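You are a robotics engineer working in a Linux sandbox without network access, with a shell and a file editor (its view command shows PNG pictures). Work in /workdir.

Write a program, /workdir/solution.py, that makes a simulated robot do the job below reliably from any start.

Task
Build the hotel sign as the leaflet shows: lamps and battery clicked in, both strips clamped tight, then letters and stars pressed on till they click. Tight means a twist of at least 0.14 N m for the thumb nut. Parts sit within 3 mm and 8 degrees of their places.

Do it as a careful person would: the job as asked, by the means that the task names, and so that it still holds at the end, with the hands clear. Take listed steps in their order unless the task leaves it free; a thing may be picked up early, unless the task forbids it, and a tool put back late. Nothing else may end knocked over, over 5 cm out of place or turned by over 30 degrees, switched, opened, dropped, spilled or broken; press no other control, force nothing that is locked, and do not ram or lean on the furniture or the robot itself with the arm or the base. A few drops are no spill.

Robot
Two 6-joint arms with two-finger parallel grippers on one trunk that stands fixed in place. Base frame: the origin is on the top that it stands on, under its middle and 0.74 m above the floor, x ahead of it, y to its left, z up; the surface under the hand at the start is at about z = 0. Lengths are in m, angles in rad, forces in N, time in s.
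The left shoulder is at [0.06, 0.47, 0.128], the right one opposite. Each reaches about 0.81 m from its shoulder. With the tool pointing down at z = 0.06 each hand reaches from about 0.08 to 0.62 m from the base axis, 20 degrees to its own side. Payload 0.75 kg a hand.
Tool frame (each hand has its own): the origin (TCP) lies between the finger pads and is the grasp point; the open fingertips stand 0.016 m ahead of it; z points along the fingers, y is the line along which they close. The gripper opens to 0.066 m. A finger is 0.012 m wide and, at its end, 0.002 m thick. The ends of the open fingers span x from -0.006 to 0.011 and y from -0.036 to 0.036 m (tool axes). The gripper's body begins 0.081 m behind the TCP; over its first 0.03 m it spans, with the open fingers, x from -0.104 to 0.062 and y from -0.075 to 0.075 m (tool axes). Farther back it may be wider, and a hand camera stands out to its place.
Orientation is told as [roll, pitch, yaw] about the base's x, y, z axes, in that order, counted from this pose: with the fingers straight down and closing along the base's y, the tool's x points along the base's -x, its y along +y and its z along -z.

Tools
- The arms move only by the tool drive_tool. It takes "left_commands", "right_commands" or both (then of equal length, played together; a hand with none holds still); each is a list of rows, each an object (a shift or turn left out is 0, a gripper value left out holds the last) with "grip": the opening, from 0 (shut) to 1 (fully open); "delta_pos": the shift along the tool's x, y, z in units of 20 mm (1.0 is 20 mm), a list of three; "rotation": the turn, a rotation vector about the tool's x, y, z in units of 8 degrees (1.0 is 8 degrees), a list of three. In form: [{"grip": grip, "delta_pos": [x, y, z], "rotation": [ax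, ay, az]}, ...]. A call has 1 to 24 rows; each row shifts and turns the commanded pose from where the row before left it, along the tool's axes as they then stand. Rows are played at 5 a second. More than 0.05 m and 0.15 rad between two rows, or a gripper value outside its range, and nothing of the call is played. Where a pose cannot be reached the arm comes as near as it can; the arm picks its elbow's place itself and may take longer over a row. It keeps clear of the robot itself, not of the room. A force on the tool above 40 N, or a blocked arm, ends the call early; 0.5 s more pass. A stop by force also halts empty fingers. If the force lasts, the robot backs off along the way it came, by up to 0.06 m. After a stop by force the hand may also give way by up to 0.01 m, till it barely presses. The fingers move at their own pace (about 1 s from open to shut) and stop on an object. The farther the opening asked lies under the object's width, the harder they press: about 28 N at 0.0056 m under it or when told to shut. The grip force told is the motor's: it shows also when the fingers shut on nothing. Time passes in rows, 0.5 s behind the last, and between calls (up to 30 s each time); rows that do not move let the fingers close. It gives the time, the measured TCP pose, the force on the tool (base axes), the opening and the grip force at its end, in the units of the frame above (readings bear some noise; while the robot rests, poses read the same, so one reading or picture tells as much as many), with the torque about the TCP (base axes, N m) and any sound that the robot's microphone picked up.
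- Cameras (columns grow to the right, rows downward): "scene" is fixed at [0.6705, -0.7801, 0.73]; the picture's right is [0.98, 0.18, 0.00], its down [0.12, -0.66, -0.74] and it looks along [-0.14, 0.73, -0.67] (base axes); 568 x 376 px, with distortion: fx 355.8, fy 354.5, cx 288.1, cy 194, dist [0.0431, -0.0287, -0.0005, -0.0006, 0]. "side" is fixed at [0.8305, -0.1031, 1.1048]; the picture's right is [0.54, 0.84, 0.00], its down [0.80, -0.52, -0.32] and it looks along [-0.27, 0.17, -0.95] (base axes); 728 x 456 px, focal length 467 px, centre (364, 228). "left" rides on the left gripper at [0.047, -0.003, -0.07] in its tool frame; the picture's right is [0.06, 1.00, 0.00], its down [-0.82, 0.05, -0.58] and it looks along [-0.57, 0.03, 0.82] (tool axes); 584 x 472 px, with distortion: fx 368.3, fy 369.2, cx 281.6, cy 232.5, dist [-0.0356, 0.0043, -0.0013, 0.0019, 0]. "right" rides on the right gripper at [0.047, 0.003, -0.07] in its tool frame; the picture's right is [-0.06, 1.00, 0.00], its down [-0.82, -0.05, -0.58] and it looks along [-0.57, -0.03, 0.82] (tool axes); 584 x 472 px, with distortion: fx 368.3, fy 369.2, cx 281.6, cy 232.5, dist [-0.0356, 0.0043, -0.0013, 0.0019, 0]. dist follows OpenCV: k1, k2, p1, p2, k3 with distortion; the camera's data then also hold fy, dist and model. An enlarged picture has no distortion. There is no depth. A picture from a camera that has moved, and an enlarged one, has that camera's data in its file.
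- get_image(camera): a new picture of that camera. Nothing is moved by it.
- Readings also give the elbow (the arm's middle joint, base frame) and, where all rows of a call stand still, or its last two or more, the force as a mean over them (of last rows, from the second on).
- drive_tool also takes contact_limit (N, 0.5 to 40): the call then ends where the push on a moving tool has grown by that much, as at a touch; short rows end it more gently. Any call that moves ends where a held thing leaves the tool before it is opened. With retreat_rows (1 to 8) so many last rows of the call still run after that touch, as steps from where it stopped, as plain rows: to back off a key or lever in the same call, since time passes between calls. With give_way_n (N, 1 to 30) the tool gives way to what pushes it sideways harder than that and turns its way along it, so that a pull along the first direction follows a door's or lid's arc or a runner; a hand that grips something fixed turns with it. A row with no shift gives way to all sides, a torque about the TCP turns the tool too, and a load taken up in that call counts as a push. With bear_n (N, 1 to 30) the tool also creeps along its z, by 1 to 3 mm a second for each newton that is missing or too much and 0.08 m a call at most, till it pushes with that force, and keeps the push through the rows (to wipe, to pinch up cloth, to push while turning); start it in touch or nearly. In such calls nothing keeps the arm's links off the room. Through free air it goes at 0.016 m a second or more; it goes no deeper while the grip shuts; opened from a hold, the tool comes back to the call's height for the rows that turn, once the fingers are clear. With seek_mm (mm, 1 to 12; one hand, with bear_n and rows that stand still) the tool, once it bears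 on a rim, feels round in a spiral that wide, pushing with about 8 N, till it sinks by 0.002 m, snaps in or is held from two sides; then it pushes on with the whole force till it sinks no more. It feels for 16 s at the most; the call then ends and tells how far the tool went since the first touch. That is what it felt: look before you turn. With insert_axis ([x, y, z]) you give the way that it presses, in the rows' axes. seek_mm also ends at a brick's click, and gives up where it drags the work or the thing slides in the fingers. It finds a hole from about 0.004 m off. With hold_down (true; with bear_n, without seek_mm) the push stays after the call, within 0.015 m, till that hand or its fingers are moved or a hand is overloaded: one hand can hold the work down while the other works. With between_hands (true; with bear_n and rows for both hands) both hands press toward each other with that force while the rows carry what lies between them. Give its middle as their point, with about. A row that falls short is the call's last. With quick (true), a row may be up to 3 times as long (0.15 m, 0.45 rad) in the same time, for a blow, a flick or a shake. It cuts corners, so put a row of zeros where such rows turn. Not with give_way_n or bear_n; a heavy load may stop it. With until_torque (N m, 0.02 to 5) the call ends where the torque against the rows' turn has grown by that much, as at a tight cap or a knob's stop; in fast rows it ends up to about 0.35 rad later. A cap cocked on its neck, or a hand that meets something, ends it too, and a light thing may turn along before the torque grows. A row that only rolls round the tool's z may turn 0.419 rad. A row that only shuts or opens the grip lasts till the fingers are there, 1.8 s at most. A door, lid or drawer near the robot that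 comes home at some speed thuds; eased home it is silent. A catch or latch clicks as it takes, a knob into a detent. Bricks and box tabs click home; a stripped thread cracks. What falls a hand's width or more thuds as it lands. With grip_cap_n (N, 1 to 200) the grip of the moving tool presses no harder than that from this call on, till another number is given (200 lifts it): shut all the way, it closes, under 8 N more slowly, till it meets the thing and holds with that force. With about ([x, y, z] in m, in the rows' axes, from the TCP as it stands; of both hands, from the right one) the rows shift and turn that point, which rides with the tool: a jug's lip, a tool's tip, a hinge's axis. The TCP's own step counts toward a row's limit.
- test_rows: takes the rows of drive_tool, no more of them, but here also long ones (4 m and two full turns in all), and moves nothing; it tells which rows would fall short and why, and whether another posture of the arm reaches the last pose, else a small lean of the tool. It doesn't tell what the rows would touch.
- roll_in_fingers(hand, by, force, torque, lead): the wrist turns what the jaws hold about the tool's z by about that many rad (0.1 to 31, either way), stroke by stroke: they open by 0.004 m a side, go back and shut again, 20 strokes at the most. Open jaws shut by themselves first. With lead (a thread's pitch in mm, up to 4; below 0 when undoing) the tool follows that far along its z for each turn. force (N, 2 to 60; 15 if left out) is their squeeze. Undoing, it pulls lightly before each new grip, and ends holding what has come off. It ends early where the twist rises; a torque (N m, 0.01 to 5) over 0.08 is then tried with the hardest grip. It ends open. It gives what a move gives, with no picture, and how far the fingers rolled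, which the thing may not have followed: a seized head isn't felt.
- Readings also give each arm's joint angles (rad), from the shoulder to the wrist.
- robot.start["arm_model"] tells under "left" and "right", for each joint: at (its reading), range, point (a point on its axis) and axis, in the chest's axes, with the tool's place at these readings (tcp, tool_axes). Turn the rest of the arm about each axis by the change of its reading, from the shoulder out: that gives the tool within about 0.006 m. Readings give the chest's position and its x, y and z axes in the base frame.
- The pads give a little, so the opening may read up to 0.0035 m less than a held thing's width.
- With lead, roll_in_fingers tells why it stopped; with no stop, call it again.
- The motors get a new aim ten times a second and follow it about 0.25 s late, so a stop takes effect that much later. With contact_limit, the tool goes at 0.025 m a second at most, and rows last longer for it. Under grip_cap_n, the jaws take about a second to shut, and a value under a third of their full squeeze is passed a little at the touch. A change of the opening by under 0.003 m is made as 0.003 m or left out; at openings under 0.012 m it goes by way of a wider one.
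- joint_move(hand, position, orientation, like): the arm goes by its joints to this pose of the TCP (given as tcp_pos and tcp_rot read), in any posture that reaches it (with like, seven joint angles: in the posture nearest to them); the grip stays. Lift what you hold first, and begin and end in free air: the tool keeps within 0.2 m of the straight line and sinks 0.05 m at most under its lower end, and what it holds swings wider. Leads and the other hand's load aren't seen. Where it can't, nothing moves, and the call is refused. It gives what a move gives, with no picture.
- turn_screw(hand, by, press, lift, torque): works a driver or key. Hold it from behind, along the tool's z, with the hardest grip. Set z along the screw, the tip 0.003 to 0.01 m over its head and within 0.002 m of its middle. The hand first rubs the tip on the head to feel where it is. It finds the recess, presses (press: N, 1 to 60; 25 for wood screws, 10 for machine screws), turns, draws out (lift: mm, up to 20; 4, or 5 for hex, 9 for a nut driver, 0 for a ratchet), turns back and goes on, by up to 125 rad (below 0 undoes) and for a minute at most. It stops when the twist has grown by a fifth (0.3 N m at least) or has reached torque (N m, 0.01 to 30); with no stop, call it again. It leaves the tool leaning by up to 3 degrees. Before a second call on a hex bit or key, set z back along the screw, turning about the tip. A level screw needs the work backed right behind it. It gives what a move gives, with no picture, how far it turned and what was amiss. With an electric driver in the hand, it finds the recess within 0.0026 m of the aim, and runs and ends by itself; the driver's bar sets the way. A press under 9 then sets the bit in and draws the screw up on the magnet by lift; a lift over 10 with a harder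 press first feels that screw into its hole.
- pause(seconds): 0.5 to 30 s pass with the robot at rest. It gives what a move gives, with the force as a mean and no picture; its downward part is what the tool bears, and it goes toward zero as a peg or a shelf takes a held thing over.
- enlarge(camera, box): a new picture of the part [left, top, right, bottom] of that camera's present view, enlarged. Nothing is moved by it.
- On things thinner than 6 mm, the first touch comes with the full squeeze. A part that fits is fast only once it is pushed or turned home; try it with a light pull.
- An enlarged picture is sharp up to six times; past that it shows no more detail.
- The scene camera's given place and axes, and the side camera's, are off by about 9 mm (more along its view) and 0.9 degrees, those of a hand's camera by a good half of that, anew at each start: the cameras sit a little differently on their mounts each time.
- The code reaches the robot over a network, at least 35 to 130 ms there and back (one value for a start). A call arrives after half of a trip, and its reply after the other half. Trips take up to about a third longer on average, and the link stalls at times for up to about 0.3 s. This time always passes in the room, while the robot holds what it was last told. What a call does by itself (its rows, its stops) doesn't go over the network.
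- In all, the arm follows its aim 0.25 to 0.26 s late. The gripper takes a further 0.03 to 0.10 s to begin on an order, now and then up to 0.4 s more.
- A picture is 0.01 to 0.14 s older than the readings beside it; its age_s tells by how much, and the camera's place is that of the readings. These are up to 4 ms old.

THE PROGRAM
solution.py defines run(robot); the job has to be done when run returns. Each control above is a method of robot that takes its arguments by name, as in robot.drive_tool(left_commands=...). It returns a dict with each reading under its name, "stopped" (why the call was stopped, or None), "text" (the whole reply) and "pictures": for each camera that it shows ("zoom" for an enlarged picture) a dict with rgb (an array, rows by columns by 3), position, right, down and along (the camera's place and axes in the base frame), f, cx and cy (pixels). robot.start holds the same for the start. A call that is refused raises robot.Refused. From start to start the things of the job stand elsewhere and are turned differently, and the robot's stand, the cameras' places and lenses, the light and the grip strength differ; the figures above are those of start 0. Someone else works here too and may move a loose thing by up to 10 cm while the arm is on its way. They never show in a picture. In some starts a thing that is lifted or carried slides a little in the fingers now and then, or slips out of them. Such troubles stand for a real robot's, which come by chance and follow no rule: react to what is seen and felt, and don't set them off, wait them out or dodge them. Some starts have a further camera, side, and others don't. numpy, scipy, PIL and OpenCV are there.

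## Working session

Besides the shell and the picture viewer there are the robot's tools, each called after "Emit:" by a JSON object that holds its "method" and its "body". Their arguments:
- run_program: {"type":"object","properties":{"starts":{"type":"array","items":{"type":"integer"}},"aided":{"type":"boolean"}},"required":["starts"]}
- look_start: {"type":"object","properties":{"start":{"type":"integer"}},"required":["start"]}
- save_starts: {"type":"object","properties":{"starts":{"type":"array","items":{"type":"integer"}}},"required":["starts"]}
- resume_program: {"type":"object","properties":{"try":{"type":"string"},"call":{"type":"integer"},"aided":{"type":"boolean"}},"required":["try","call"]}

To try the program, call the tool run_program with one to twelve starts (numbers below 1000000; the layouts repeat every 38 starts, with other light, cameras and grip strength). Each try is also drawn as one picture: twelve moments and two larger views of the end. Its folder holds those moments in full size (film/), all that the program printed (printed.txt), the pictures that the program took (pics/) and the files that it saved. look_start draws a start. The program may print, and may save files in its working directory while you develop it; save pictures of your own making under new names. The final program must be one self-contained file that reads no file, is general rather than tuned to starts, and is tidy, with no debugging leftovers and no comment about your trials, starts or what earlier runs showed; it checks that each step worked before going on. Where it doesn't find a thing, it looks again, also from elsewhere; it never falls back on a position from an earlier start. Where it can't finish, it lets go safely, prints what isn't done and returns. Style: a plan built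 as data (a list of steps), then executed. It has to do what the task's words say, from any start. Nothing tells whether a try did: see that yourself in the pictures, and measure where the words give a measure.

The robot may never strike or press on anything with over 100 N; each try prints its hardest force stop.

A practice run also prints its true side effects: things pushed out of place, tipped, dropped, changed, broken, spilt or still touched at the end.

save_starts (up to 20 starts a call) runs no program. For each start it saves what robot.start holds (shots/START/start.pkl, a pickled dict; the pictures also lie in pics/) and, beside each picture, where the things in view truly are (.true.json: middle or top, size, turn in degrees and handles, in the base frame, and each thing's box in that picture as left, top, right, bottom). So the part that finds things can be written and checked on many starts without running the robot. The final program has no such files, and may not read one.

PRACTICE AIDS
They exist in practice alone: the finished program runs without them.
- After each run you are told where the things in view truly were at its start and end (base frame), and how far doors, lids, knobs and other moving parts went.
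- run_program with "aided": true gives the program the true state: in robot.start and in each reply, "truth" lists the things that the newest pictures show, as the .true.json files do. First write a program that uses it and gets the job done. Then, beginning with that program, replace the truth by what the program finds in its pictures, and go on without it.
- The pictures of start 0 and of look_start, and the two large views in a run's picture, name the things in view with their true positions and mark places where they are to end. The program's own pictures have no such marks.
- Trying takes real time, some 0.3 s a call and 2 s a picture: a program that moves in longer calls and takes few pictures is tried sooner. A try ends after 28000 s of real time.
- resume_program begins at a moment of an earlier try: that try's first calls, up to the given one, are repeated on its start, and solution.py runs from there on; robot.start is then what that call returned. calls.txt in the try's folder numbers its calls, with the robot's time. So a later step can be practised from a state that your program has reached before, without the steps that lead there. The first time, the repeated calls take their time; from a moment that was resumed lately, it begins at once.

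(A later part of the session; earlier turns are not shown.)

```bash
cd /workdir && cat src/i_build.py src/j_run.py
```

```text
# ---------------------------------------------------------------- handling the parts

# How far above its seat a part first meets its pegs (mm), and how far below that it is surely on them.
ENTRY = {"lamp": (7.4, 4), "battery": (7.4, 4), "letter strip": (13, 7), "star strip": (13, 7), "bar": (20, 7),
         "nut": (12, 6), "star": (7, 4), **dict.fromkeys(OUTLINES, (7, 4))}
FEELING = np.array([(0, 0), (0, 0), (0.8, 0), (-0.8, 0), (0, 0.8), (0, -0.8)]) * MM
PAD = frame(p=UP * 3.5 * MM - TIP)
STILL = spread((0.5, 0.3, 0.5), (0.5, 1, 0.5))
SLID = spread((3, 1.2, 3), (2, 7, 2.5))
NEAR = spread((1.5, 1.5, 1.5), (0.5, 0.5, 0.6))
LIGHT_GRIP, FULL_GRIP, TIGHT = 7, 200, 0.26


def apart(A, B):
    """How far the ends of the case lie from each other in these two poses."""
    ends = np.array([(-END, 0, 0), (END, 0, 0)]) * MM
    return np.linalg.norm(apply(A, ends) - apply(B, ends), axis=1).max()


class Builder(Planner):
    """The skills. Each checks its result and raises Trouble if that isn't as it should be."""

    def __init__(self, robot):
        super().__init__(robot)
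        self.scene = np.zeros(3)

    # seeing from near by

    def see_thing(self, hand, thing):
        fit = self.world.settle(hand.look(), thing.kind, thing.pose, spread((4, 4, 2.5), (0.5, 0.5, 2)))
        if fit.support < 0.55 or fit.share < 0.2:
            self.world.things.remove(thing)
            raise Trouble(f"the {thing.kind} isn't where it was")
        before, thing.pose = thing.pose, fit.pose
        return offset(before, fit.pose)

    def check_load(self, hand):
        if hand.width < hand.held - 3 * MM:
            raise Trouble(f"the {hand.load.kind} has slipped out of the fingers")

    def see_load(self, hand, doubt=STILL):
        """Find how the part lies in the fingers; gives the picture with that part blanked out."""
        self.check_load(hand)
        view, load = hand.look(), hand.load
        fit = view.track(load.shape, hand.pose @ hand.hold, carry(doubt, PAD @ hand.hold))
        if fit.support < max(0.55, hand.support - 0.1):
            slid = view.track(load.shape, hand.pose @ hand.hold, carry(doubt + 2 * SLID, PAD @ hand.hold), 5)
            fit = slid if slid.support > fit.support + 0.08 else fit
        if fit.support < 0.4:
            raise Trouble(f"the {load.kind} can't be made out in the fingers")
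        hand.hold, hand.support, load.pose = inv(hand.pose) @ fit.pose, fit.support, fit.pose
        view.hide(load.hull(view))
        return view

    def see_seat(self, hand, view, kind, seat, anew=False):
        """The frame of a seat, from the case and, for what goes on a strip, from that strip."""
        case = self.see_case(hand, view, NEAR * (4 if anew else 1), anew=anew)
        if case is None:
            raise Trouble("the case can't be made out")
        base = "star strip" if kind == "star" else "letter strip" if kind in OUTLINES else None
        if base:
            for other, place in self.world.built:
                if place[2, 3] > (RIM + 2) * MM:
                    view.hide(Thing(other, case @ place).hull(view))
            place = dict(self.world.built)[base]
            fit = view.fit(SHAPES[base], case @ place, spread((0.7, 0.7, 0.3), (0.1, 0.1, 0.2)), (4, 3, 2))
            case = fit.pose @ flat(0, -np.sign(place[1, 3]) * ROW * MM, -RIM * MM)
        return case @ seat

    def sight(self, hand, seat, anew=False):
        return self.see_seat(hand, self.see_load(hand), hand.load.kind, seat, anew)

    # taking and putting down

    def come_down(self, hand, T, opening):
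        if hand.glide(T, grip=opening, step=0.015)["stopped"]:
            raise Trouble("the fingers met something on their way down")
        miss = apply(T, TIP) - hand.tip
        if norm(miss) > 1.3 * MM:
            hand.inch(hand.tip, miss)

    def pick(self, thing, seat):
        """Take a thing in the way that suits its seat best, and give the hand that has it."""
        self.scene = thing.middle
        for _ in range(4):
            hand, T, opening = self.route(thing, seat)
            if not hand:
                raise OutOfReach(f"no way is seen to bring the {thing.kind} to its place")
            grip = inv(thing.pose) @ T
            self.travel(hand, above(T, CLEAR))
            hand.spread()
            change = self.see_thing(hand, thing)
            if norm(change[:3]) < 8 * MM and norm(change[3:]) < 6 * DEG:
                break
        hand.glide(above(thing.pose @ grip, 0.028))
        T, before = thing.pose @ grip, thing.middle
        change = self.see_thing(hand, thing)
        if norm(change[:3]) > 12 * MM or norm(change[3:]) > 30 * DEG:
            raise Trouble(f"the {thing.kind} lies otherwise than it seemed to")
        T = thing.pose @ grip if norm(change[3:]) < 5 * DEG else shifted(T, thing.middle - before)
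        if opening < hand.width - 0.01:
            hand.grip(opening)
        self.come_down(hand, T, opening)
        hand.load, hand.hold, hand.support, thing.origin = thing, inv(hand.pose) @ thing.pose, 0.0, thing.pose
        hand.grip(0, grip_cap_n=FULL_GRIP)
        hand.held = max(hand.width, 8 * MM)
        self.check_load(hand)
        self.rise(hand, 0.11 if thing.kind in RAILED[:2] else CLEAR)
        askew = not np.isfinite(firmness(thing.kind, grip[None])[0])
        self.see_load(hand, SLID + askew * spread(1, (8, 4, 15)))
        return hand

    def let_go(self, hand):
        """Open the fingers as far as there is room for, and draw the hand back."""
        thing, hand.load = hand.load, None
        openings = np.minimum(hand.width + np.array([16, 12, 8, 5]) * MM, OPEN)
        over, _ = self.world.relief(thing).gaps(hand, np.tile(above(hand.pose, 2 * MM), (4, 1, 1)), openings)
        hand.grip(openings[np.argmax(np.r_[over[1][:3] >= 0, True])])
        if thing:
            thing.pose = hand.pose @ hand.hold
        self.rise(hand)

    def put(self, hand, pose):
        thing, T = hand.load, pose @ inv(hand.hold)
        self.travel(hand, above(T, CLEAR))
        self.check_load(hand)
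        self.scene = pose[:3, 3]
        hand.glide(above(T, 0.03), above(T, 0.01))
        hand.glide(above(T, -MM), step=0.004)
        self.let_go(hand)
        thing.pose = level(thing.pose, self.world.floor(thing.kind, level(thing.pose)))

    def fetch(self, kind, seat):
        """Get a part of this kind into a hand that can set it in; gives that hand and the seat as
        turned to suit it. On the way the part may be put down and taken anew."""
        if not self.world.of(kind):
            self.hunt(kind, self.home(kind), 40)
        if not self.world.of(kind):
            raise Trouble(f"no {kind} is to be found")
        thing = min(self.world.of(kind), key=lambda t: (t.misses, min(ease.grip(t.middle) for ease in self.ease.values())))
        thing.misses += 1
        for _ in range(4):
            hand = self.pick(thing, self.case.pose @ seat)
            _, _, pose, turn = self.onward(hand, thing, inv(hand.hold)[None], np.array([hand.width]), np.zeros(1),
                                           self.case.pose @ seat, 1.0)
            if turn is not None:
                return hand, seat @ turn
            if pose is None:
                raise Trouble(f"the {kind} lies badly in the fingers")
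            self.put(hand, pose)
        raise OutOfReach(f"the {kind} doesn't get into a hand that reaches its place")

    # setting in

    def heights(self, thing, target):
        """How far the lowest and the highest corner of a part's underside are over its seat."""
        x, y = every(*np.array([thing.shape.low, thing.shape.high]).T * 0.7)
        z = apply(inv(target) @ thing.pose, stack(x, y, 0.0))[:, 2]
        return z.min(), z.max()

    def aim(self, hand, seat, target, height, aside):
        """Bring the part square over its seat, its lowest corner at this height."""
        thing = hand.load
        for _ in range(5):
            thing.pose = hand.pose @ hand.hold
            miss = apply(target, np.r_[aside, 0]) - thing.pose[:3, 3]
            miss[2] = height - self.heights(thing, target)[0]
            turn = -yaw_of(inv(target) @ thing.pose) * (thing.kind != "nut")
            if norm(miss[:2]) + abs(turn) * norm(thing.shape.high) * 0.7 < 0.8 * MM and abs(miss[2]) < 2.5 * MM:
                break
            hand.inch(thing.pose[:3, 3], miss, turn)
            target = self.sight(hand, seat)
        return target, miss, turn

    def lower(self, hand, seat, target, height):
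        """Lower the part straight toward this height over its seat; gives the seat's frame as seen then."""
        thing = hand.load
        thing.pose = hand.pose @ hand.hold
        miss = target[:3, 3] - thing.pose[:3, 3]
        hand.inch(thing.pose[:3, 3], np.r_[miss[:2], height - self.heights(thing, target)[1]])
        return self.sight(hand, seat)

    def enter(self, hand, seat, finish):
        """Thread the held part onto its pegs, then let finish bring it home; try again where either fails."""
        thing = hand.load
        top, depth = np.array(ENTRY[thing.kind]) * MM
        self.travel(hand, above(self.case.pose @ seat @ inv(hand.hold), CLEAR))
        self.scene = apply(self.case.pose, seat[:3, 3])
        target = self.sight(hand, seat, anew=True)
        for attempt, aside in enumerate(FEELING):
            if attempt == 0 or tilt_of(inv(target) @ thing.pose) > 3 * DEG or np.ptp(self.heights(thing, target)) > 4 * MM:
                for height in (top + 0.02, top + 0.006):
                    if not np.isfinite(firmness(thing.kind, inv(hand.hold)[None], 3)[0]):
                        raise Trouble(f"the {thing.kind} has slid in the fingers")
                    T = above(target @ inv(hand.hold), height)
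                    if not np.isfinite(hand.strain(T)):
                        raise Trouble(f"the place of the {thing.kind} is no longer within reach")
                    hand.glide(T, step=0.015)
                    target = self.sight(hand, seat)
            target, _, _ = self.aim(hand, seat, target, top + 0.0035, aside)
            target = self.lower(hand, seat, shifted(target, target[:3, :2] @ aside), top - depth)
            if finish(hand, seat, target):
                return
            target = self.lower(hand, seat, self.sight(hand, seat), top + 0.005)
        raise Trouble(f"the {thing.kind} doesn't go on")

    def press_home(self, hand, seat, target):
        thing, extra = hand.load, np.zeros(3)
        for force in (13, 20, 26, 32, 37, 44):
            if "snap" not in hand.heard and not hand.reply["stopped"]:
                hand.bear(hand.tip, UP * force + extra)
                extra += 0.6 * (UP * force - hand.force)
        hand.bear(hand.tip, UP * 4)
        return "snap" in hand.heard and self.heights(thing, self.sight(hand, seat))[1] < 4 * MM

    def sink(self, hand, seat, target):
        thing = hand.load
        if self.heights(thing, target)[1] > (ENTRY[thing.kind][0] - 3) * MM:
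            return False
        if thing.kind != "nut":
            hand.glide(above(target @ inv(hand.hold), MM), step=0.005)
        return True

    def keep(self, thing, seat):
        self.world.things.remove(thing)
        self.expected[thing.kind] -= 1
        self.world.build(self.world.built + [(thing.kind, seat)])

    # the steps

    def click(self, kind, seat):
        hand, seat = self.fetch(kind, seat)
        thing, hand.heard = hand.load, ""
        self.enter(hand, seat, self.press_home)
        self.let_go(hand)
        self.keep(thing, seat)

    def lay(self, kind, seat):
        hand, seat = self.fetch(kind, seat)
        thing = hand.load
        self.enter(hand, seat, self.sink)
        self.let_go(hand)
        hand.spread()
        view, loose = hand.look(), spread((1, 1, 3), (1, 1, 0.5))
        fit = view.track(thing.shape, self.case.pose @ above(seat, 5 * MM * (kind == "nut")), NEAR + loose)
        thing.pose = fit.pose
        view.hide(thing.hull(view))
        camera, target = view.camera, self.see_seat(hand, view, kind, seat)
        thing.pose = view.camera @ inv(camera) @ fit.pose
        off = inv(target) @ thing.pose
        if fit.support < 0.5 or norm(off[:2, 3]) > 2.5 * MM or self.heights(thing, target)[1] > (9 if kind == "nut" else 2.5) * MM:
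            raise Trouble(f"the {kind} hasn't come down on its seat")
        self.keep(thing, seat @ (flat(0, 0, off[2, 3]) if kind == "nut" else level(off, 0)))

    def over_nut(self, hand, seat, q):
        """Set the open fingers round a nut, the tool's axis on the stud; gives the nut's height over its seat."""
        view, (_, last) = hand.look(), self.world.built[-1]
        nut = Thing("nut", self.case.pose @ last)
        fit = view.track(nut.shape, nut.pose, NEAR + spread((0.5, 0.5, 1.5), 0))
        nut.pose = fit.pose
        view.hide(nut.hull(view))
        camera, target = view.camera, self.see_seat(hand, view, "nut", seat)
        height = (inv(target) @ view.camera @ inv(camera) @ fit.pose)[2, 3]
        self.world.build(self.world.built[:-1] + [("nut", above(seat, height))])
        return target, height

    def tighten(self, kind, seat):
        relief = self.world.relief()
        hand = min(self.hands, key=lambda h: self.spindle(h, self.case.pose @ seat, relief)[1])
        q, cost = self.spindle(hand, self.case.pose @ seat, relief)
        if not np.isfinite(cost):
            raise OutOfReach("no hand can turn the nut where it is")
        self.scene = apply(self.case.pose, seat[:3, 3])
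        first, last = q[[0, -1], 5] - hand.error[5]
        self.travel(hand, above(hand.fk(q[0]), 0.06))
        hand.spread()
        turned = hand.fk(q[0])[:3, :3]
        for height in (0.025, 0):
            target, _ = self.over_nut(hand, seat, q)
            hand.glide(frame(turned, target[:3, 3] + UP * (TIP[2] + 4 * MM + height)), grip=32 * MM, step=0.015)
        down = False
        for _ in range(16):
            for _ in range(3):
                target, height = self.over_nut(hand, seat, q)
                point = apply(hand.pose, UP * TIP[2])
                miss = target[:3, 3] + UP * 4 * MM - point
                if norm(miss * (1, 1, 0.5)) < 1.0 * MM:
                    break
                hand.inch(point, miss)
            if down and self.twist(hand, last):
                self.let_go(hand)
                self.world.build(self.world.built[:-1] + [("nut", seat)])
                return
            if not down:
                hand.grip(0, grip_cap_n=LIGHT_GRIP)
                hand.roll(last)
                down = hand.aim[5] - hand.q[5] > 0.01 or height < 0.8 * MM
            hand.roll(hand.q[5])
            hand.grip(32 * MM, grip_cap_n=FULL_GRIP)
            hand.roll(first)
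        raise Trouble("the nut doesn't come tight")

    def twist(self, hand, last):
        """Turn the nut with the full grip till it is tight or the wrist is at its end."""
        hand.grip(0, grip_cap_n=FULL_GRIP)
        for _ in range(40):
            hand.roll(hand.q[5] + 1.3 * TIGHT / STIFFNESS[5])
            if (hand.aim[5] - hand.q[5]) * STIFFNESS[5] > TIGHT:
                hand.roll(hand.q[5])
                return True
        return False

    def bring(self, jobs, *later, urgency=0.0):
        """Drag the case to where the hands reach the places of these parts with ease."""
        for _ in range(8):
            drag, urgency = self.case_drag(jobs, list(later), urgency), 0.0
            if not drag:
                return
            self.drag(*drag)

    def drag(self, hand, hold, width, path):
        start, opening = self.case.pose, min(width + 12 * MM, OPEN)
        self.scene = start[:3, 3]
        self.travel(hand, above(start @ hold, CLEAR))
        hand.spread()
        case = self.see_seat(hand, hand.look(), "case", np.eye(4), anew=True)
        if apart(start, case) > 0.015:
            return
        hand.glide(above(case @ hold, 0.028), grip=opening)
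        self.come_down(hand, self.see_seat(hand, hand.look(), "case", np.eye(4)) @ hold, opening)
        hold = inv(self.case.pose) @ hand.pose
        hand.grip(0, grip_cap_n=FULL_GRIP)
        for part in np.array_split(path, math.ceil(len(path) / 5)):
            if abs(hand.width - width) > 5 * MM or hand.reply["stopped"]:
                break
            hand.glide(*above(part @ hold, 1.5 * MM), step=0.016)
            self.case.pose = level(hand.pose @ inv(hold), 0)
            self.see_case(hand, hand.look(), spread((2, 2, 1), (0.3, 0.3, 4)), anew=False)
            if apart(self.case.pose, part[-1]) > 0.02:
                break
        hand.grip(min(hand.width + 12 * MM, OPEN))
        self.rise(hand)
        self.look_at_case(hand)

    def look_at_case(self, hand):
        for slant in (25, 40, 10):
            for view in self.peek(hand, self.case.pose[:3, 3], 0.25, slant * DEG):
                if self.see_case(hand, view, spread((5, 5, 1), (0.3, 0.3, 5))) is not None:
                    return
        raise Trouble("the case can't be made out")

    def clear(self):
        for hand in self.hands:
            self.park(hand)

    # after trouble

    def set_aside(self, hand):
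        """Put down what a hand holds: on a free spot, where it came from, or else right below the hand."""
        thing = hand.load
        if hand.width > hand.held - 3 * MM:
            self.rise(hand)
            relief = self.world.relief(thing)
            _, _, pose, _ = self.onward(hand, thing, inv(hand.hold)[None], np.array([hand.width]), np.zeros(1), None)
            for pose in [pose] * (pose is not None) + [thing.origin]:
                free = (relief.height(apply(pose, thing.shape.point), 1) < pose[2, 3] + 5 * MM).all()
                if free and np.isfinite(relief.cost(hand, above(pose, 3 * MM) @ inv(hand.hold), hand.width)):
                    return self.put(hand, pose)
            P = np.vstack([apply(hand.pose @ hand.hold, thing.shape.point), hand.tip])
            hand.glide(shifted(hand.pose, -UP * (P[:, 2] - relief.height(P, 1)).min()), step=0.008)
        self.scene = hand.tip
        self.let_go(hand)
        self.world.things.remove(thing)

    def recover(self):
        """Empty the hands and look again at the case and at the place where things went wrong."""
        for hand in self.hands:
            if hand.load:
                self.set_aside(hand)
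            elif hand.tip[2] < CLEAR - 0.01:
                self.let_go(hand)
        if not self.world.of("case"):
            return
        self.look_at_case(self.nearer(self.case.middle))
        hand = self.nearer(self.scene)
        for view in self.peek(hand, self.scene * (1, 1, 0), 0.28):
            self.world.check(view)
            self.find_all([view], anywhere=True)
        for kind in self.expected:
            if kind not in FURNITURE:
                self.hunt(kind, self.scene, 6)


# ---------------------------------------------------------------- the plan

Step = namedtuple("Step", "title skill arguments")


def make_plan():
    def places(kind, z, *xys):
        return [(kind, flat(x * MM, y * MM, z * MM)) for x, y in xys]

    lamps, battery = places("lamp", BED, *LAMP_PLACES), places("battery", BED, BATTERY_PLACE)
    strips = places("letter strip", RIM, (0, -ROW)) + places("star strip", RIM, (0, ROW))
    bars = places("bar", RIM + STRIP, (-END, 0), (END, 0))
    nuts = places("nut", RIM + STRIP + BAR, (-END, 0), (END, 0))
    letters = [job for letter, x in LETTER_X.items() for job in places(letter, RIM + STRIP, (x, -ROW))]
    stars = places("star", RIM + STRIP, *((x, ROW) for x in STAR_X))
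    return [
        Step("look round", Builder.look_round, ()),
        Step("set the case within reach", Builder.bring, (lamps, battery + strips + bars + nuts, letters + stars)),
        *(Step("click in a lamp", Builder.click, job) for job in lamps),
        Step("set the case within reach", Builder.bring, (battery + strips + bars + nuts, letters + stars)),
        *(Step("click in the battery", Builder.click, job) for job in battery),
        *(Step(f"lay on the {job[0]}", Builder.lay, job) for job in strips),
        *(Step("lay on a clamp bar", Builder.lay, job) for job in bars),
        *(step for job in nuts for step in (Step("put on a thumb nut", Builder.lay, job),
                                            Step("tighten that nut", Builder.tighten, job))),
        Step("set the case within reach", Builder.bring, (letters + stars,)),
        *(Step(f"press on the {job[0]}", Builder.click, job) for job in letters + stars),
        Step("take the hands away", Builder.clear, ()),
    ]


def perform(builder, step, tries=6):
    """Do a step, with a fresh look and a new try after each trouble; tells whether it got done."""
    trouble = None
    for _ in range(tries):
        try:
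            if trouble:
                builder.recover()
            if isinstance(trouble, OutOfReach):
                builder.bring([step.arguments] * 3, urgency=5.0)
            step.skill(builder, *step.arguments)
            return True
        except (Trouble, builder.robot.Refused) as error:
            trouble = error
            print(f"{step.title}: {error}")
    return False


def run(robot):
    builder, plan = Builder(robot), make_plan()
    for k, step in enumerate(plan):
        if not perform(builder, step):
            print("Not done:", "; ".join(s.title for s in plan[k:-1]))
            perform(builder, Step("let go", Builder.recover, ()), 2)
            perform(builder, plan[-1], 2)
            return
    print("The sign is built.")
```

```bash
cd /workdir && cat src/h_plan.py
```

```text
# ---------------------------------------------------------------- choosing grips and ways

def either_height(*grips):
    return [(x, y, z, way, width, dislike + extra) for x, y, way, width, dislike in grips
            for z, extra in ((5, 0), (7, 0.3))]


# Where the fingertips go (mm), the direction in which they close (degrees), the width, the dislike.
STRIP_GRIPS = [(0, 0, 0.3, 90, 50, 0)]
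CASE_GRIPS = [(x, 0, 12, 90, 26, 0) for x in (-105, -55, 0, 55, 105)] \
    + [(x, y, 13, 0, 21, 0.3) for x in (-131.5, 131.5) for y in (-ROW, ROW)]
GRIPS = {
    "lamp": either_height((0, 0, 90, 18, 0), (0, 0, 0, 42, 0.2)),
    "battery": either_height((0, 0, 90, 28, 0), (0, 0, 0, 56, 0.3)),
    "letter strip": STRIP_GRIPS,
    "star strip": STRIP_GRIPS,
    "bar": [(0, 0, 1, 0, 20, 0)],
    "nut": [(0, 0, 4, way, 22, 0) for way in range(0, 180, 30)],
    "H": either_height((0, 0, 0, 34, 0), (-12, 0, 90, 40, 2), (12, 0, 90, 40, 2)),
    "O": either_height((0, 0, 0, 34, 0), (0, 0, 90, 40, 0.1)),
    "T": either_height((0, 0, 90, 40, 0), (0, 0, 0, 10, 0.2)),
    "E": either_height((-10, 0, 90, 40, 0), (-2.5, 0, 0, 29, 0.6)),
    "L": either_height((-11, 0, 90, 40, 0), (-12, 2, 0, 10, 0.2)),
    "star": [(3 * math.cos(way * DEG), 3 * math.sin(way * DEG), 4.5, way, 32, 0) for way in range(90, 450, 72)],
}
LAID = RAILED + ("nut",)
LEANS = np.array([0, 8, 15, 22, 28, 33, 37, 40, 43, 46, 55, 62, 70])
RELAY, DRAG = 1.5, 1.2
STRIDE, FOOTING = 0.015, 0.13
OUTLINE = Shape(14).mark(box(-142, 142, -61, 61), 15, ANY).solid(box(0, 1, 0, 1), 0).done().point
SPIN = np.arange(-2.8, 2.81, 0.2)


def holds_of(grips, most=46):
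    """Frames of the tool on a thing, with the width and the dislike of each."""
    x, y, z, way, width, dislike = np.array(grips, float).T
    leans = LEANS[LEANS <= most] * DEG
    k, flip, lean = every(np.arange(len(x)), (-90, 90), np.r_[-leans[1:], leans])
    T = tool_at(stack(x[k], y[k], z[k] + 4 * np.abs(np.sin(lean))) * MM, (way[k] + flip) * DEG, lean)
    return shifted(T, T[:, :3, 2] * (3.5 * MM, 3.5 * MM, 0)), width[k] * MM, dislike[k]


def firmness(kind, holds, slack=0.0):
    """How little these holds are liked for setting a thing in; infinite where they aren't a proper grip."""
    x, y, z, way, _, dislike = np.array(GRIPS[kind], float).T
    pad = apply(holds, [TIP - UP * 3.5 * MM])[:, 0] / MM
    closing = np.c_[np.cos(way * DEG), np.sin(way * DEG), 0 * way]
    if kind == "nut":
        square, aside = np.abs(holds[:, 2:3, 1]) < 0.1, np.linalg.norm(pad[:, :2], axis=1, keepdims=True) + 0 * x
    else:
        square = np.abs(holds[:, :3, 1] @ closing.T) > math.cos((7 + slack) * DEG)
        aside = np.abs((pad[:, :1] - x) * closing[:, 1] - (pad[:, 1:2] - y) * closing[:, 0])
    higher = np.abs(pad[:, 2:] - 3.2 - z)
    return np.where(square & (aside < 5.5 + slack) & (higher < 3.2 + slack / 2), dislike, np.inf).min(1)


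def turns_of(kind):
    fold = SYMMETRY.get(kind, 1)
    return flat(0, 0, 0, np.arange(fold) * TURN / fold)


def onto(base, step):
    """Poses in the plane, as x, y and yaw, that lie at these steps from a base."""
    c, s = np.cos(base[..., 2]), np.sin(base[..., 2])
    return base + stack(c * step[..., 0] - s * step[..., 1], s * step[..., 0] + c * step[..., 1], step[..., 2])


def drags_of(grips):
    """Where the case goes, step by step, when it is dragged by each grip in each direction. The grip
    can't twist it against its friction, so it is given the turn that it takes by itself."""
    x, y = np.array(grips)[:, None, :2].transpose(2, 0, 1) * MM
    dx, dy = STRIDE * np.cos(np.arange(16) * TURN / 16), STRIDE * np.sin(np.arange(16) * TURN / 16)
    turn = (x * dy - y * dx) / (FOOTING ** 2 + x ** 2 + y ** 2)
    poses = [np.zeros(turn.shape + (3,))]
    for _ in range(15):
        poses.append(onto(poses[-1], onto(stack(x + dx, y + dy, turn), stack(-x, -y, 0.0))))
    return np.stack(poses[1:], 2)


def longest_run(good):
    edges = np.flatnonzero(np.diff(np.r_[0, good, 0])).reshape(-1, 2)
    return slice(*max(edges, key=np.ptp, default=(0, 0)))


def reach(hand, T, opening, relief):
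    """How awkward it is to come down to these poses of the tool."""
    lean = np.arccos(np.clip(-T[..., 2, 2], -1, 1)) / (30 * DEG)
    cost = relief.cost(hand, T, opening) + lean ** 2 * np.where(T[..., 2, 0] < 0, 0.7, 0.35)
    cost += 2 * np.abs(T[..., 2, 1])
    reached = np.isfinite(cost)
    cost[reached] += 0.3 * relief.cost(hand, above(T[reached], CLEAR), OPEN)
    return cost


class Ease:
    """A table of how awkward it is for a hand to grip at each place, for each direction in which the
    fingers close, and to turn a nut there. Only the leaflet counts as being in the way."""

    CORNER, CELL, FINE, WORST = np.array([0.225, -0.5]), 0.025, 4, 9.0

    def __init__(self, hand, leaflets):
        x, y, way, lean = np.meshgrid(np.arange(22), np.arange(41), np.arange(24) * 15 * DEG,
                                      np.array([0, -15, 15, -28, 28, -37, 35]) * DEG, indexing="ij", sparse=True)
        relief, R = Relief(leaflets), tool_at((0, 0, 0), way + TURN / 4, lean)
        tips = stack(x, y, 0) * self.CELL + np.r_[self.CORNER, 0.025]
        cost = np.array([reach(hand, shifted(R[0], row), 45 * MM, relief) for row in tips])
        upright = cost[..., 0]
        share = np.isfinite(upright).mean(-1)
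        spin = np.where(share > 0.33, 2 * upright.min(-1) + 2 * (1 - share), np.inf)
        cost = cost.min(-1).reshape(22, 41, 2, 12).min(2)
        table = np.minimum(np.dstack([cost, cost.min(-1), spin]), self.WORST).astype(np.float32)
        self.table = ndimage.zoom(table, [((n - 1) * self.FINE + 1) / n for n in (22, 41)] + [1], order=1)

    def at(self, xy, column):
        i, j = np.moveaxis(np.rint((xy[..., :2] - self.CORNER) * (self.FINE / self.CELL)).astype(int), -1, 0)
        inside = (i >= 0) & (i < self.table.shape[0]) & (j >= 0) & (j < self.table.shape[1])
        return np.where(inside, self.table[i * inside, j * inside, column], self.WORST)

    def grip(self, xy, way=None):
        return self.at(xy, 12 if way is None else np.rint(way / (15 * DEG)).astype(int) % 12)

    def spin(self, xy):
        return self.at(xy, 13)


class Planner(Scout):
    """Weighs grips, places to put a thing down on its way, and places for the case."""

    def look_round(self):
        self.survey()
        self.ease = {hand: Ease(hand, self.world.of("leaflet")) for hand in self.hands}

    def picks(self, hand, thing):
        """Poses of the tool for taking a thing, with their openings, widths and costs."""
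        toppled = tilt_of(thing.pose) > TOPPLED
        holds, width, dislike = holds_of(GRIPS[thing.kind], 70 if toppled else 46)
        ways = [(thing.pose, 15 * MM, 0), (thing.pose, 7 * MM, 0.5)]
        if not toppled and thing.kind not in RAILED:
            upright = flat(*thing.middle[:2], thing.pose[2, 3], yaw_of(thing.pose))
            nearer = unit((hand.shoulder - thing.middle) * (1, 1, 0)) * MM
            ways += [(shifted(upright, short * nearer) @ flat(0, 0, 0, twist * DEG), 22 * MM, 0.6 + abs(twist) / 15 + short / 4)
                     for twist in (-30, -15, 0, 15, 30) for short in (0, 7)]
        T = np.concatenate([pose @ holds for pose, _, _ in ways])
        opening = np.concatenate([np.minimum(width + extra, OPEN) for _, extra, _ in ways])
        cost = np.concatenate([0.3 * dislike + extra for _, _, extra in ways])
        cost += reach(hand, T, opening, self.world.relief(thing))
        good = np.isfinite(cost)
        return T[good], opening[good], np.tile(width, len(ways))[good], cost[good]

    def seating(self, hand, kind, holds, width, seat, relief):
        """Costs of setting a thing in with these holds, for each way round that it fits."""
        cost = np.tile(firmness(kind, holds), (len(turns_of(kind)), 1))
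        firm, seat = np.isfinite(cost[0]), above(seat, 3 * MM * (kind in LAID))
        cost[:, firm] += 2 * reach(hand, seat @ turns_of(kind)[:, None] @ holds[firm], width[firm] + 4 * MM, relief)
        return cost

    def spots(self, radius, *without):
        """Level places within the working area that have this much room round them."""
        relief = self.world.relief(*without)
        height = relief.maps[0] * np.float32(relief.STEP)
        even = cv2.morphologyEx(height, cv2.MORPH_GRADIENT, np.ones((3, 3))) < 1.5 * MM
        room = cv2.distanceTransform((even & (height < 9 * MM)).astype(np.uint8), cv2.DIST_L2, 3) * MM
        P = stack(*every(np.arange(0.30, 0.62, 0.0125), np.arange(-0.42, 0.43, 0.0125)), 0)
        j, i = np.round((P[:, :2] - relief.corner) / MM).astype(int).T
        P[:, 2] = height[i, j]
        good = (room[i, j] > radius + 6 * MM) & (relief.from_leaflet(P) > radius + 0.02)
        return P[good], 20 * np.maximum(radius + 0.03 - room[i, j][good], 0)

    def rests(self, giver, thing, seat):
        """Poses in which a hand may put a thing down, and what it costs to go on from each to the seat."""
        kind, relief, chosen = thing.kind, self.world.relief(thing), []
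        places, tight = self.spots(min(norm(thing.shape.high), 0.032), thing)
        for taker in self.hands:
            for k in np.argsort(self.ease[giver].grip(places) + self.ease[taker].grip(places) + tight):
                if len(chosen) < (7 if taker is self.left else 12) and all(norm(places[k] - c) > 0.03 for c in chosen):
                    chosen.append(places[k])
        k, yaw = every(np.arange(len(chosen)), np.arange(18) * 20 * DEG)
        poses = flat(*np.reshape(chosen, (-1, 3))[k].T, yaw)
        under = relief.height(apply(poses, thing.shape.point[::5]), 2)
        poses = poses[(np.abs(under - poses[:, 2:3, 3]) < 1.5 * MM).all(1)]
        holds, width, _ = holds_of(GRIPS[kind], 37)
        cost = np.full(len(poses), np.inf if seat is not None else 0.0)
        for hand in self.hands if seat is not None else ():
            last = self.seating(hand, kind, holds, width, seat, relief).min(0)
            best = [i for i in np.argsort(last)[:16] if np.isfinite(last[i])]
            take = reach(hand, poses[:, None] @ holds[best], np.minimum(width[best] + 15 * MM, OPEN), relief)
            cost = np.minimum(cost, (take + last[best]).min(1, initial=np.inf))
        poses, cost = poses[np.isfinite(cost)], cost[np.isfinite(cost)] + RELAY
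        if tilt_of(thing.pose) > TOPPLED:
            rocked = frame(rx(np.array([-25, 25]) * DEG), UP * thing.shape.high[1] * math.sin(25 * DEG))
            poses, cost = (poses[:, None] @ rocked).reshape(-1, 4, 4), np.repeat(cost, 2)
        return poses, cost

    def onward(self, hand, thing, holds, width, before, seat, reluctance=0.0):
        """The best way on with one of these holds: its cost, the hold's index, the pose to bring the
        thing to, and the turn in its seat, which is None if that pose is only a rest."""
        relief, best = self.world.relief(thing), (np.inf, None, None, None)
        if seat is not None and len(holds):
            cost = before + self.seating(hand, thing.kind, holds, width, seat, relief)
            turn, k = np.unravel_index(cost.argmin(), cost.shape)
            if np.isfinite(cost.min()):
                best = cost.min(), k, seat @ turns_of(thing.kind)[turn], turns_of(thing.kind)[turn]
        if len(holds) and best[0] > before.min() + RELAY + 0.5 + reluctance:
            poses, after = self.rests(hand, thing, seat)
            some = np.argsort(before)[:30]
            cost = reach(hand, poses[:, None] @ holds[some], np.minimum(width[some] + 10 * MM, OPEN), relief)
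            cost += before[some] + after[:, None] + reluctance
            if cost.min(initial=np.inf) < best[0]:
                rest, k = np.unravel_index(cost.argmin(), cost.shape)
                best = cost.min(), some[k], poses[rest], None
        return best

    def route(self, thing, seat):
        """The best start for bringing a thing to its seat: hand, pose of the tool and opening."""
        best = np.inf, (None, None, None)
        for hand in sorted(self.hands, key=lambda h: norm(h.shoulder - thing.middle)):
            T, opening, width, cost = self.picks(hand, thing)
            cost += 0.1 * np.abs(hand.ik(T) - hand.q).max(1, initial=0)
            if cost.min(initial=np.inf) < best[0]:
                total, k, _, _ = self.onward(hand, thing, inv(thing.pose) @ T, width, cost, seat)
                if total < best[0]:
                    best = total, (hand, T[k], opening[k])
        return best[1]

    def spindle(self, hand, seat, relief):
        """Joint angles that turn the upright tool about a nut, as far as it is free to, and their cost."""
        q = np.tile(hand.ik(frame(DOWN, seat[:3, 3] + UP * (TIP[2] + 4 * MM))), (len(SPIN), 1))
        q[:, 5] = SPIN
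        cost = relief.cost(hand, hand.fk(q), 34 * MM)
        run = longest_run(np.isfinite(cost))
        if run.stop - run.start < 8 or norm(hand.fk(q[0])[:2, 3] - seat[:2, 3]) > MM:
            return q[:0], np.inf
        return q[run], 2 * cost[run].mean() + 2 * (1 - len(cost[run]) / len(SPIN))

    # the case

    def case_grips(self):
        strips = [(x, seat[1, 3] / MM, RIM + 0.5, 90, 50, 0) for kind, seat in self.world.built
                  if kind in RAILED[:2] for x in (-95, -45, 0, 45, 95)]
        return strips or CASE_GRIPS

    def crowding(self, relief, xy, yaw):
        """How close the case comes to other things at these places: 0 with room round it, 40 and more touching."""
        P = apply(flat(xy[..., 0], xy[..., 1], 0, yaw), OUTLINE)
        gap = relief.from_leaflet(P).min(-1)
        hits = [(relief.height(P, margin) > MM).any(-1) | (gap < 0.012 + MARGINS[margin] * MM) for margin in (1, 3, 5)]
        outside = (P[..., 0].min(-1) < 0.26) | (xy[..., 0] > 0.62) | (np.abs(P[..., 1]).max(-1) > 0.4)
        return 40 * hits[0] + 6 * (hits[1] | outside) + 0.5 * hits[2]

    def labour(self, jobs, xy, yaw):
        """How hard it is to set these parts in with the case at each of these places."""
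        places, tight = self.spots(0.027, self.case)
        shared = np.min([sum(self.ease[hand].grip(places, way * DEG) for hand in self.hands)
                         for way in range(0, 180, 15)], 0) + tight
        cases, relay = flat(xy[..., 0], xy[..., 1], 0, yaw), np.full(yaw.shape, 20.0)
        for k in np.argsort(shared)[:200:3]:
            covered = (np.abs(((places[k] - cases[..., None, :3, 3]) @ cases[..., :3, :2])[..., 0, :]) < (0.18, 0.10)).all(-1)
            relay = np.where(covered, relay, np.minimum(relay, RELAY + shared[k]))
        total = 0
        for kind, seat in jobs:
            owner, point = self.nearer(self.home(kind)), (cases @ seat[:, 3])[..., :2]
            passing = relay + 5 * (kind in RAILED[:2])
            ways = {way: dislike for _, _, _, way, _, dislike in sorted(GRIPS[kind], key=lambda g: -g[5])}
            total += np.min([2 * self.ease[hand].grip(point, yaw + way * DEG) + dislike + passing * (hand is not owner)
                             for hand in self.hands for way, dislike in ways.items()], 0)
            if kind == "nut":
                total += 2 * np.min([self.ease[hand].spin(point) for hand in self.hands], 0)
        return total

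    def case_moves(self, jobs, later):
        """Drags of the case that lead, in a few of them, to where these jobs are easier, best first.
        The jobs of later on count too, as the case is easier to shift than to turn."""
        relief, here, grips = self.world.relief(self.case), self.case.pose, self.case_grips()
        size, cell = np.array([45, 45, 48]), np.array([0.0125, 0.0125, TURN / 48])
        start = np.r_[here[:2, 3], yaw_of(here)]
        grid = start + (stack(*np.indices(size)) - size // 2) * cell
        toll = np.array([self.crowding(relief, row[..., :2], row[..., 2]) for row in grid])
        free, goal = toll < 1, np.full(size, np.inf)
        free[tuple(size // 2)] = True
        for some in [jobs] + later:
            labour = np.full(size, 200.0)
            labour[free] = self.labour(some, grid[free][:, :2], grid[free][:, 2])
            goal = np.where(free, labour, np.inf) if some is jobs else goal + np.minimum(
                labour, np.minimum(labour.min((0, 1)) + 2 * DRAG, labour.min() + 6 * DRAG))
        slips, points, ways = drags_of(grips), np.array(grips)[:, None, None, :2] * MM, np.array(grips)[:, 3, None, None] * DEG
        states, spent, first, best = start[None], np.zeros(1), None, {}
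        for _ in range(4):
            ends = onto(states[:, None, None, None], slips)
            index = np.rint((ends - start) / cell).astype(int) + size // 2
            index = np.ravel_multi_index(np.moveaxis(index, -1, 0), size, mode=("clip", "clip", "wrap"))
            tips = onto(ends, np.concatenate([points, ways[..., None]], -1))
            awkward = np.min([np.maximum.accumulate(self.ease[hand].grip(tips, tips[..., 2]), -1) for hand in self.hands], 0)
            cost = DRAG + awkward * np.where(awkward > 4, 5, 0.7) + np.cumsum(0.03 + 0.05 * toll.ravel()[index], -1)
            cost = (spent[:, None, None, None] + cost).reshape(len(states), -1)
            first = np.arange(cost.size)[None] if first is None else np.broadcast_to(first[:, None], cost.shape)
            cost, first, index, ends = cost.ravel(), first.ravel(), index.ravel(), ends.reshape(-1, 3)
            total = cost + goal.ravel()[index]
            for k in np.argsort(total)[:3000]:
                best[first[k]] = min(total[k], best.get(first[k], np.inf))
            order = np.flatnonzero(np.isfinite(total))
            order = order[np.argsort(cost[order])]
            coarse = np.ravel_multi_index(np.array(np.unravel_index(index[order], size)) // 2, size)
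            order = order[np.unique(coarse, return_index=True)[1]]
            order = order[np.argsort(cost[order] + 0.15 * goal.ravel()[index[order]])[:250]]
            states, spent, first = ends[order], cost[order], first[order]
        for action in sorted(best, key=best.get)[:80]:
            grip, way, last = np.unravel_index(action, slips.shape[:3])
            yield best[action] - goal[tuple(size // 2)], grips[grip], onto(start, slips[grip, way, :last + 1])

    def case_drag(self, jobs, later, urgency):
        """The best drag that a hand can really make: hand, hold, width and the poses of the case; or None."""
        relief = self.world.relief(self.case)
        for loss, grip, path in self.case_moves(jobs, later):
            if loss > urgency:
                break
            crowding = self.crowding(relief, path[:, :2], path[:, 2])
            if crowding[2:].max(initial=0) < 40 and crowding[-1] <= max(crowding[0], 6.5):
                holds, width, _ = holds_of([grip], 40)
                poses, opening, options = flat(path[:, 0], path[:, 1], 0, path[:, 2]), min(width[0] + 12 * MM, OPEN), []
                for hand in self.hands:
                    cost = reach(hand, self.case.pose @ holds, opening, self.world.relief())
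                    for k in np.flatnonzero(np.isfinite(cost)):
                        T = poses @ holds[k]
                        if np.abs(np.diff(hand.ik(T), axis=0)).max(initial=0) < 1:
                            options.append((cost[k] + reach(hand, T, opening, relief).max(), hand, holds[k]))
                cost, hand, hold = min(options, key=lambda option: option[0], default=(np.inf, None, None))
                if np.isfinite(cost):
                    return hand, hold, width[0], poses
        return None
```

```bash
cd /workdir && cat src/b_shape.py src/d_models.py
```

```text
# ---------------------------------------------------------------- shapes

# How the colour changes from outside an edge to inside it; ANY takes every change.
ANY = (0, 0, 0)
DARK = (-0.45, -0.45, -0.45)
LIGHT = (0.45, 0.45, 0.45)
RED = (0.8, -0.9, 0)
PINK = (0.6, -1.2, -0.6)
WHITE = (-0.15, 0.2, 0.9)
YELLOW = (0.5, 0.4, -1.1)
ORANGE = (0.4, -0.3, -0.8)
BLUE = (-0.8, -0.2, 0.8)


def box(x0, x1, y0, y1, radius=0.0):
    corners = np.array([(x1, y0), (x1, y1), (x0, y1), (x0, y0)], float)
    if not radius:
        return corners
    inward = np.array([(-1, 1), (-1, -1), (1, -1), (1, 1)]) * radius
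    angles = [np.linspace(k - 1, k, 4) * math.pi / 2 for k in range(4)]
    return np.vstack([c + i + radius * np.c_[np.cos(a), np.sin(a)]
                      for c, i, a in zip(corners, inward, angles)])


def ring(x, y, radius, n=12, inner=None, phase=math.pi / 2):
    a = phase + np.arange(n) * 2 * math.pi / n
    r = np.where(np.arange(n) % 2, inner or radius, radius)
    return np.c_[x + r * np.cos(a), y + r * np.sin(a)]


def disc(radius):
    return cv2.getStructuringElement(cv2.MORPH_ELLIPSE, (2 * radius + 1,) * 2)


class Shape:
    """The edges of a thing made of upright prisms and flat prints. It is drawn in mm,
    with outlines running counter-clockwise and holes clockwise."""

    CELL = 0.5 * MM

    def __init__(self, step=1.5):
        self.step, self.rows, self.solids = step, [], []

    def edge(self, a, b, face, other, colour, crease=0.0, printed=False, weight=1.0, step=None):
        a, b = np.array(a, float), np.array(b, float)
        length = norm(b - a)
        n = max(1, round(length / (step or self.step)))
        for t in (np.arange(n) + 0.5) / n:
            self.rows.append(np.r_[(a + t * (b - a)) * MM, (b - a) / length, face, other, colour,
                                   crease, printed, weight])

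    @staticmethod
    def sides(outline):
        for a, b in zip(outline, np.roll(outline, -1, 0)):
            yield a, b, unit(np.array([b[1] - a[1], a[0] - b[0], 0.0]))

    def mark(self, outline, z, colour, weight=1.0, step=None):
        for a, b, out in self.sides(np.array(outline, float)):
            self.edge((*a, z), (*b, z), UP, out, colour, printed=True, weight=weight, step=step)
        return self

    def prism(self, outline, z0, z1, colour, crease=0.5, foot=1.0, weight=1.0, step=None):
        outline = np.array(outline, float)
        sides = list(self.sides(outline))
        for (a, b, out), (_, c, nxt) in zip(sides, sides[1:] + sides[:1]):
            self.edge((*a, z1), (*b, z1), UP, out, colour, crease, weight=weight, step=step)
            if foot:
                self.edge((*a, z0), (*b, z0), -UP, out, colour, weight=weight * foot, step=step)
            if np.cross(out, nxt)[2] > 0:
                sharp = 0.6 * crease * (out @ nxt < 0.5)
                self.edge((*b, z0), (*b, z1), out, nxt, colour, sharp, weight=weight, step=step)
        return self.solid(outline, z0 if self.is_hole(outline) else z1)

    @staticmethod
    def is_hole(outline):
        return cv2.contourArea(outline.astype(np.float32), oriented=True) < 0

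    def solid(self, outline, z):
        self.solids.append((np.array(outline, float) * MM, z * MM))
        return self

    def add(self, other, T):
        R = T[:3, :3]
        for r in other.rows:
            self.rows.append(np.r_[apply(T, r[:3]), (r[3:12].reshape(3, 3) @ R.T).ravel(), r[12:17], r[17] / 2])
        self.solids += [(o @ R[:2, :2].T + T[:2, 3], z + T[2, 3]) for o, z in other.solids]
        return self

    def done(self):
        r = np.array(self.rows)
        self.point, self.along, self.face, self.other, self.colour = np.split(r[:, :15], 5, 1)
        self.crease, self.printed, self.weight = r[:, 15], r[:, 16] > 0, r[:, 17]
        corners = np.vstack([o for o, _ in self.solids])
        self.low, self.high = corners.min(0), corners.max(0)
        self.top = max(z for _, z in self.solids)
        self.corner = self.low - 2 * self.CELL
        size = np.ceil((self.high - self.corner) / self.CELL).astype(int) + 3
        self.height = np.full(size[::-1], -1.0, np.float32)
        for outline, z in self.solids:
            cells = np.round((outline - self.corner) / self.CELL * 16).astype(np.int32)
            filled = cv2.fillPoly(self.height.copy(), [cells], float(z), shift=4)
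            self.height = filled if self.is_hole(outline) else np.maximum(self.height, filled)
        self.height = cv2.erode(self.height, np.ones((3, 3)))
        return self

    def height_at(self, P):
        ij = np.round((P[..., :2] - self.corner) / self.CELL).astype(int)
        ij = np.clip(ij, 0, np.array(self.height.shape[::-1]) - 1)
        return self.height[ij[..., 1], ij[..., 0]]

    def seen_from(self, eye):
        """Indices, expected colour changes and weights of the edge points that an eye sees."""
        ray = unit(eye - self.point)
        a, b = (ray * self.face).sum(1), (ray * self.other).sum(1)
        outline = ((a > 0) != (b > 0)) | self.printed
        weight = self.weight * np.where(outline, 1.0, self.crease * (a > 0.03) * (b > 0.03))
        weight[self.printed & (a < 0.1)] = 0
        index = np.flatnonzero(weight > 0)
        ray, start = ray[index], self.point[index] + 0.2 * MM * (self.face + self.other)[index]
        length = np.clip((self.top - start[:, 2]) / np.maximum(ray[:, 2], 0.2), 0, None)
        path = start[:, None] + ray[:, None] * (length[:, None] * np.linspace(0.03, 1, 24) ** 1.3)[..., None]
        index = index[(self.height_at(path) < path[..., 2] + 0.3 * MM).all(1) | (ray[:, 2] < 0)]
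        return index, self.colour[index] * outline[index, None], weight[index]


# ---------------------------------------------------------------- the kit (mm; z = 0 is a thing's underside)

FLOOR, BED, RIM, STRIP, BAR = 6.2, 6.9, 22, 5, 8
ROW, END = 35, 131
LAMP_PLACES = ((-76, -ROW), (0, -ROW), (76, -ROW), (-30, ROW))
BATTERY_PLACE = (62, ROW)
LETTER_X = dict(zip("HOTEL", (-92, -46, 0, 46, 92)))
STAR_X = (-60, 0, 60)
OUTLINES = {
    "H": [(-17, -20), (-7, -20), (-7, -4.5), (7, -4.5), (7, -20), (17, -20),
          (17, 20), (7, 20), (7, 4.5), (-7, 4.5), (-7, 20), (-17, 20)],
    "O": box(-17, 17, -20, 20, 6),
    "T": [(-5, -20), (5, -20), (5, 10), (17, 10), (17, 20), (-17, 20), (-17, 10), (-5, 10)],
    "E": [(-17, -20), (17, -20), (17, -11), (-7, -11), (-7, -4.5), (12, -4.5),
          (12, 4.5), (-7, 4.5), (-7, 11), (17, 11), (17, 20), (-17, 20)],
    "L": [(-17, -20), (17, -20), (17, -10), (-7, -10), (-7, 20), (-17, 20)],
}
O_HOLE = box(-7, 7, -11, 11)[::-1]
LETTERING = (
    [(-25.7, -5), (-18, -5), (-18, -3), (-23.1, -3), (-23.1, 5), (-25.7, 5)],
    [(-17.2, -5), (-9, -5), (-9, -3), (-14.7, -3), (-14.7, -0.8), (-9.5, -0.8), (-9.5, 1), (-14.7, 1),
     (-14.7, 3), (-9.1, 3), (-9.1, 5), (-17.2, 5)],
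    [(-8, -5), (-3, -5), (-0.3, -3.7), (1, -1.2), (1, 1.2), (-0.3, 3.7), (-3, 5), (-8, 5)],
    [(-5.5, 3), (-3.2, 2.9), (-1.7, 1.2), (-1.7, -1.2), (-3.2, -2.9), (-5.5, -3)],
    [(9, -5.2), (11.5, -4.3), (12.6, -1.8), (11.6, 0.9), (8, 1.8), (12, 2.8), (9.3, 5.1), (6.4, 3.8),
     (5.2, 0), (6.3, -4)],
    [(20, -5), (22.7, -5), (26.1, 5), (23.6, 5), (21.4, -2.6), (19.1, 5), (16.6, 5)],
)


def case_shape():
    s = Shape(3).prism(box(-142, 142, -61, 61), 6, RIM, DARK, crease=0.2, foot=0.5, weight=0.4)
    for side in (-1, 1):
        channel = box(-121, 121, ROW * side - 22, ROW * side + 22)
        s.prism(channel[::-1], FLOOR, RIM, DARK, crease=0.3, foot=0).mark(channel, FLOOR, LIGHT)
        for y in (ROW * side - 6, ROW * side + 6):
            s.mark(box(-118, 118, y - 1.5, y + 1.5), FLOOR, ORANGE)
    for (x, y), half in [(p, 12) for p in LAMP_PLACES] + [(BATTERY_PLACE, 19)]:
        for k in (-half, half):
            s.prism(ring(x + k, y, 2.5, 10), FLOOR, FLOOR + 6, DARK, crease=0, step=1)
    for outline in LETTERING:
        s.mark(outline, RIM, LIGHT, step=1)
    for x in (-END, END):
        s.prism(ring(x, 0, 2.9, 10), RIM, 46.5, LIGHT, step=1.5)
        for y in (-ROW, ROW):
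            s.prism(ring(x, y, 2.5, 10), RIM, 35, ANY, weight=0.5, step=1.5)
    return s


def letter_shape(letter):
    s = Shape(1.2).prism(OUTLINES[letter], 0, 14, RED)
    return s.prism(O_HOLE, 0, 14, RED) if letter == "O" else s


def lamp_shape():
    s = Shape(1.2).prism(box(-21, 21, -9, 9, 3), 0, 12, WHITE)
    for x in (-13, 0, 13):
        s.mark(ring(x, 0, 4, 16), 12.3, YELLOW)
    return s


def battery_shape():
    s = Shape(1.2).prism(box(-28, 28, -14, 14, 3), 0, 15, (-0.55, 0, 0.85))
    for row in s.rows:
        row[12:15] *= abs(row[0]) > 8.2 * MM
    for k in (-1, 1):
        s.edge((8.2 * k, -14, 15), (8.2 * k, 14, 15), UP, (-k, 0, 0), BLUE, printed=True)
    return s


def bar_shape():
    s = Shape(1.5).prism(box(-10, 10, -58, 58), 0, BAR, WHITE)
    for y in (-ROW, 0, ROW):
        s.mark(ring(0, y, 3.5, 16), BAR, DARK)
    return s


def strip_shape(colour, hole):
    s = Shape(2).prism(box(-141, 141, -25, 25), 0, STRIP, colour)
    for x in (-END, END):
        s.mark(ring(x, 0, 3.4, 16), STRIP, hole)
    return s


def letter_strip_shape():
    s = strip_shape(WHITE, DARK).mark(O_HOLE + (LETTER_X["O"], 0), STRIP, PINK, step=1.5)
    for letter, x in LETTER_X.items():
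        outline = box(-17, 17, -20, 20) if letter == "O" else np.array(OUTLINES[letter])
        s.mark(outline + (x, 0), STRIP, PINK, step=1.5)
    return s


def star_strip_shape():
    s = strip_shape(BLUE, ANY)
    for x in STAR_X:
        s.mark(ring(x, 0, 19.8, 10, 9.8), STRIP, (0.8, 0.5, -0.3), step=1.2)
    return s


def board_shape(rails=()):
    s = Shape(5).prism(box(-150, 150, -125, 125), 0, 6, (0.8, 0.1, -0.9), crease=0, foot=0.3)
    for x, y in rails:
        s.solid(box(x - 5, x + 5, -120, y), 16)
    return s


def leaflet_shape():
    """The card in its own plane: its rim and its two large pictures of the sign."""
    s, middle, scale = Shape(3).solid(box(0, 1, 0, 1), 0), np.array([101.4, 46.4]), 0.568
    s.mark(box(-210, 210, 0, 297), 0, LIGHT, step=6).mark(box(33, 168.7, 40.4, 78.8), 0, DARK)
    s.mark([(-161, 62), (-47, 41.7), (-35.5, 62.5), (-153, 82.2)], 0, DARK)
    s.edge((-174.4, 38.4, 0), (-44.5, 13.4, 0), UP, (-0.19, -0.98, 0), DARK, printed=True)
    for letter, x in LETTER_X.items():
        s.mark(middle + scale * (np.array(OUTLINES[letter]) + (x, -ROW)), 0, (0, -0.7, -0.7), weight=0.3)
    for x in STAR_X:
        s.mark(middle + scale * ring(x, ROW, 20, 10, 10), 0, ORANGE, weight=0.3)
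    return s


def finger_shape(opening):
    """The edges of the two fingers in the tool's frame; the opening is in mm."""
    s = Shape(1).solid(box(0, 1, 0, 1), -1000)
    for k in (-1, 1):
        front, back, heel, ridge = ((x, k * (opening / 2 + y), z) for x, y, z in FINGER)
        s.edge(front, back, -UP, (0, -k, 0), DARK, printed=True, step=0.7)
        s.edge(back, heel, -UP, (0, -k, 0), DARK, printed=True)
        s.edge(front, ridge, -UP, (1, 0, 0), DARK, printed=True)
    return s.done()


RAILED = ("letter strip", "star strip", "bar")
TRAY = board_shape(((-110, 120), (-25, 120), (100, 20))).done()
FINGER = ((9.2, 0, 15.5), (-1.1, 0, 15.5), (-15, 3.65, -25), (15.1, 14.1, -15))
TIP = np.array([4.0, 0, 15.5]) * MM
SHAPES = {
    "case": case_shape().done(),
    "leaflet": leaflet_shape().done(),
    "board": board_shape().done(),
    "lamp": lamp_shape().done(),
    "battery": battery_shape().done(),
    "letter strip": letter_strip_shape().done(),
    "star strip": star_strip_shape().done(),
    "bar": bar_shape().done(),
    "nut": Shape(1).prism(ring(0, 0, 10.9, 24), 0, 14, DARK).mark(ring(0, 0, 3.5, 16), 14, ANY).done(),
    "star": Shape(1.2).prism(ring(0, 0, 19, 10, 9.5), 0, 12, ANY, crease=1).done(),
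    **{letter: letter_shape(letter).done() for letter in OUTLINES},
}
```

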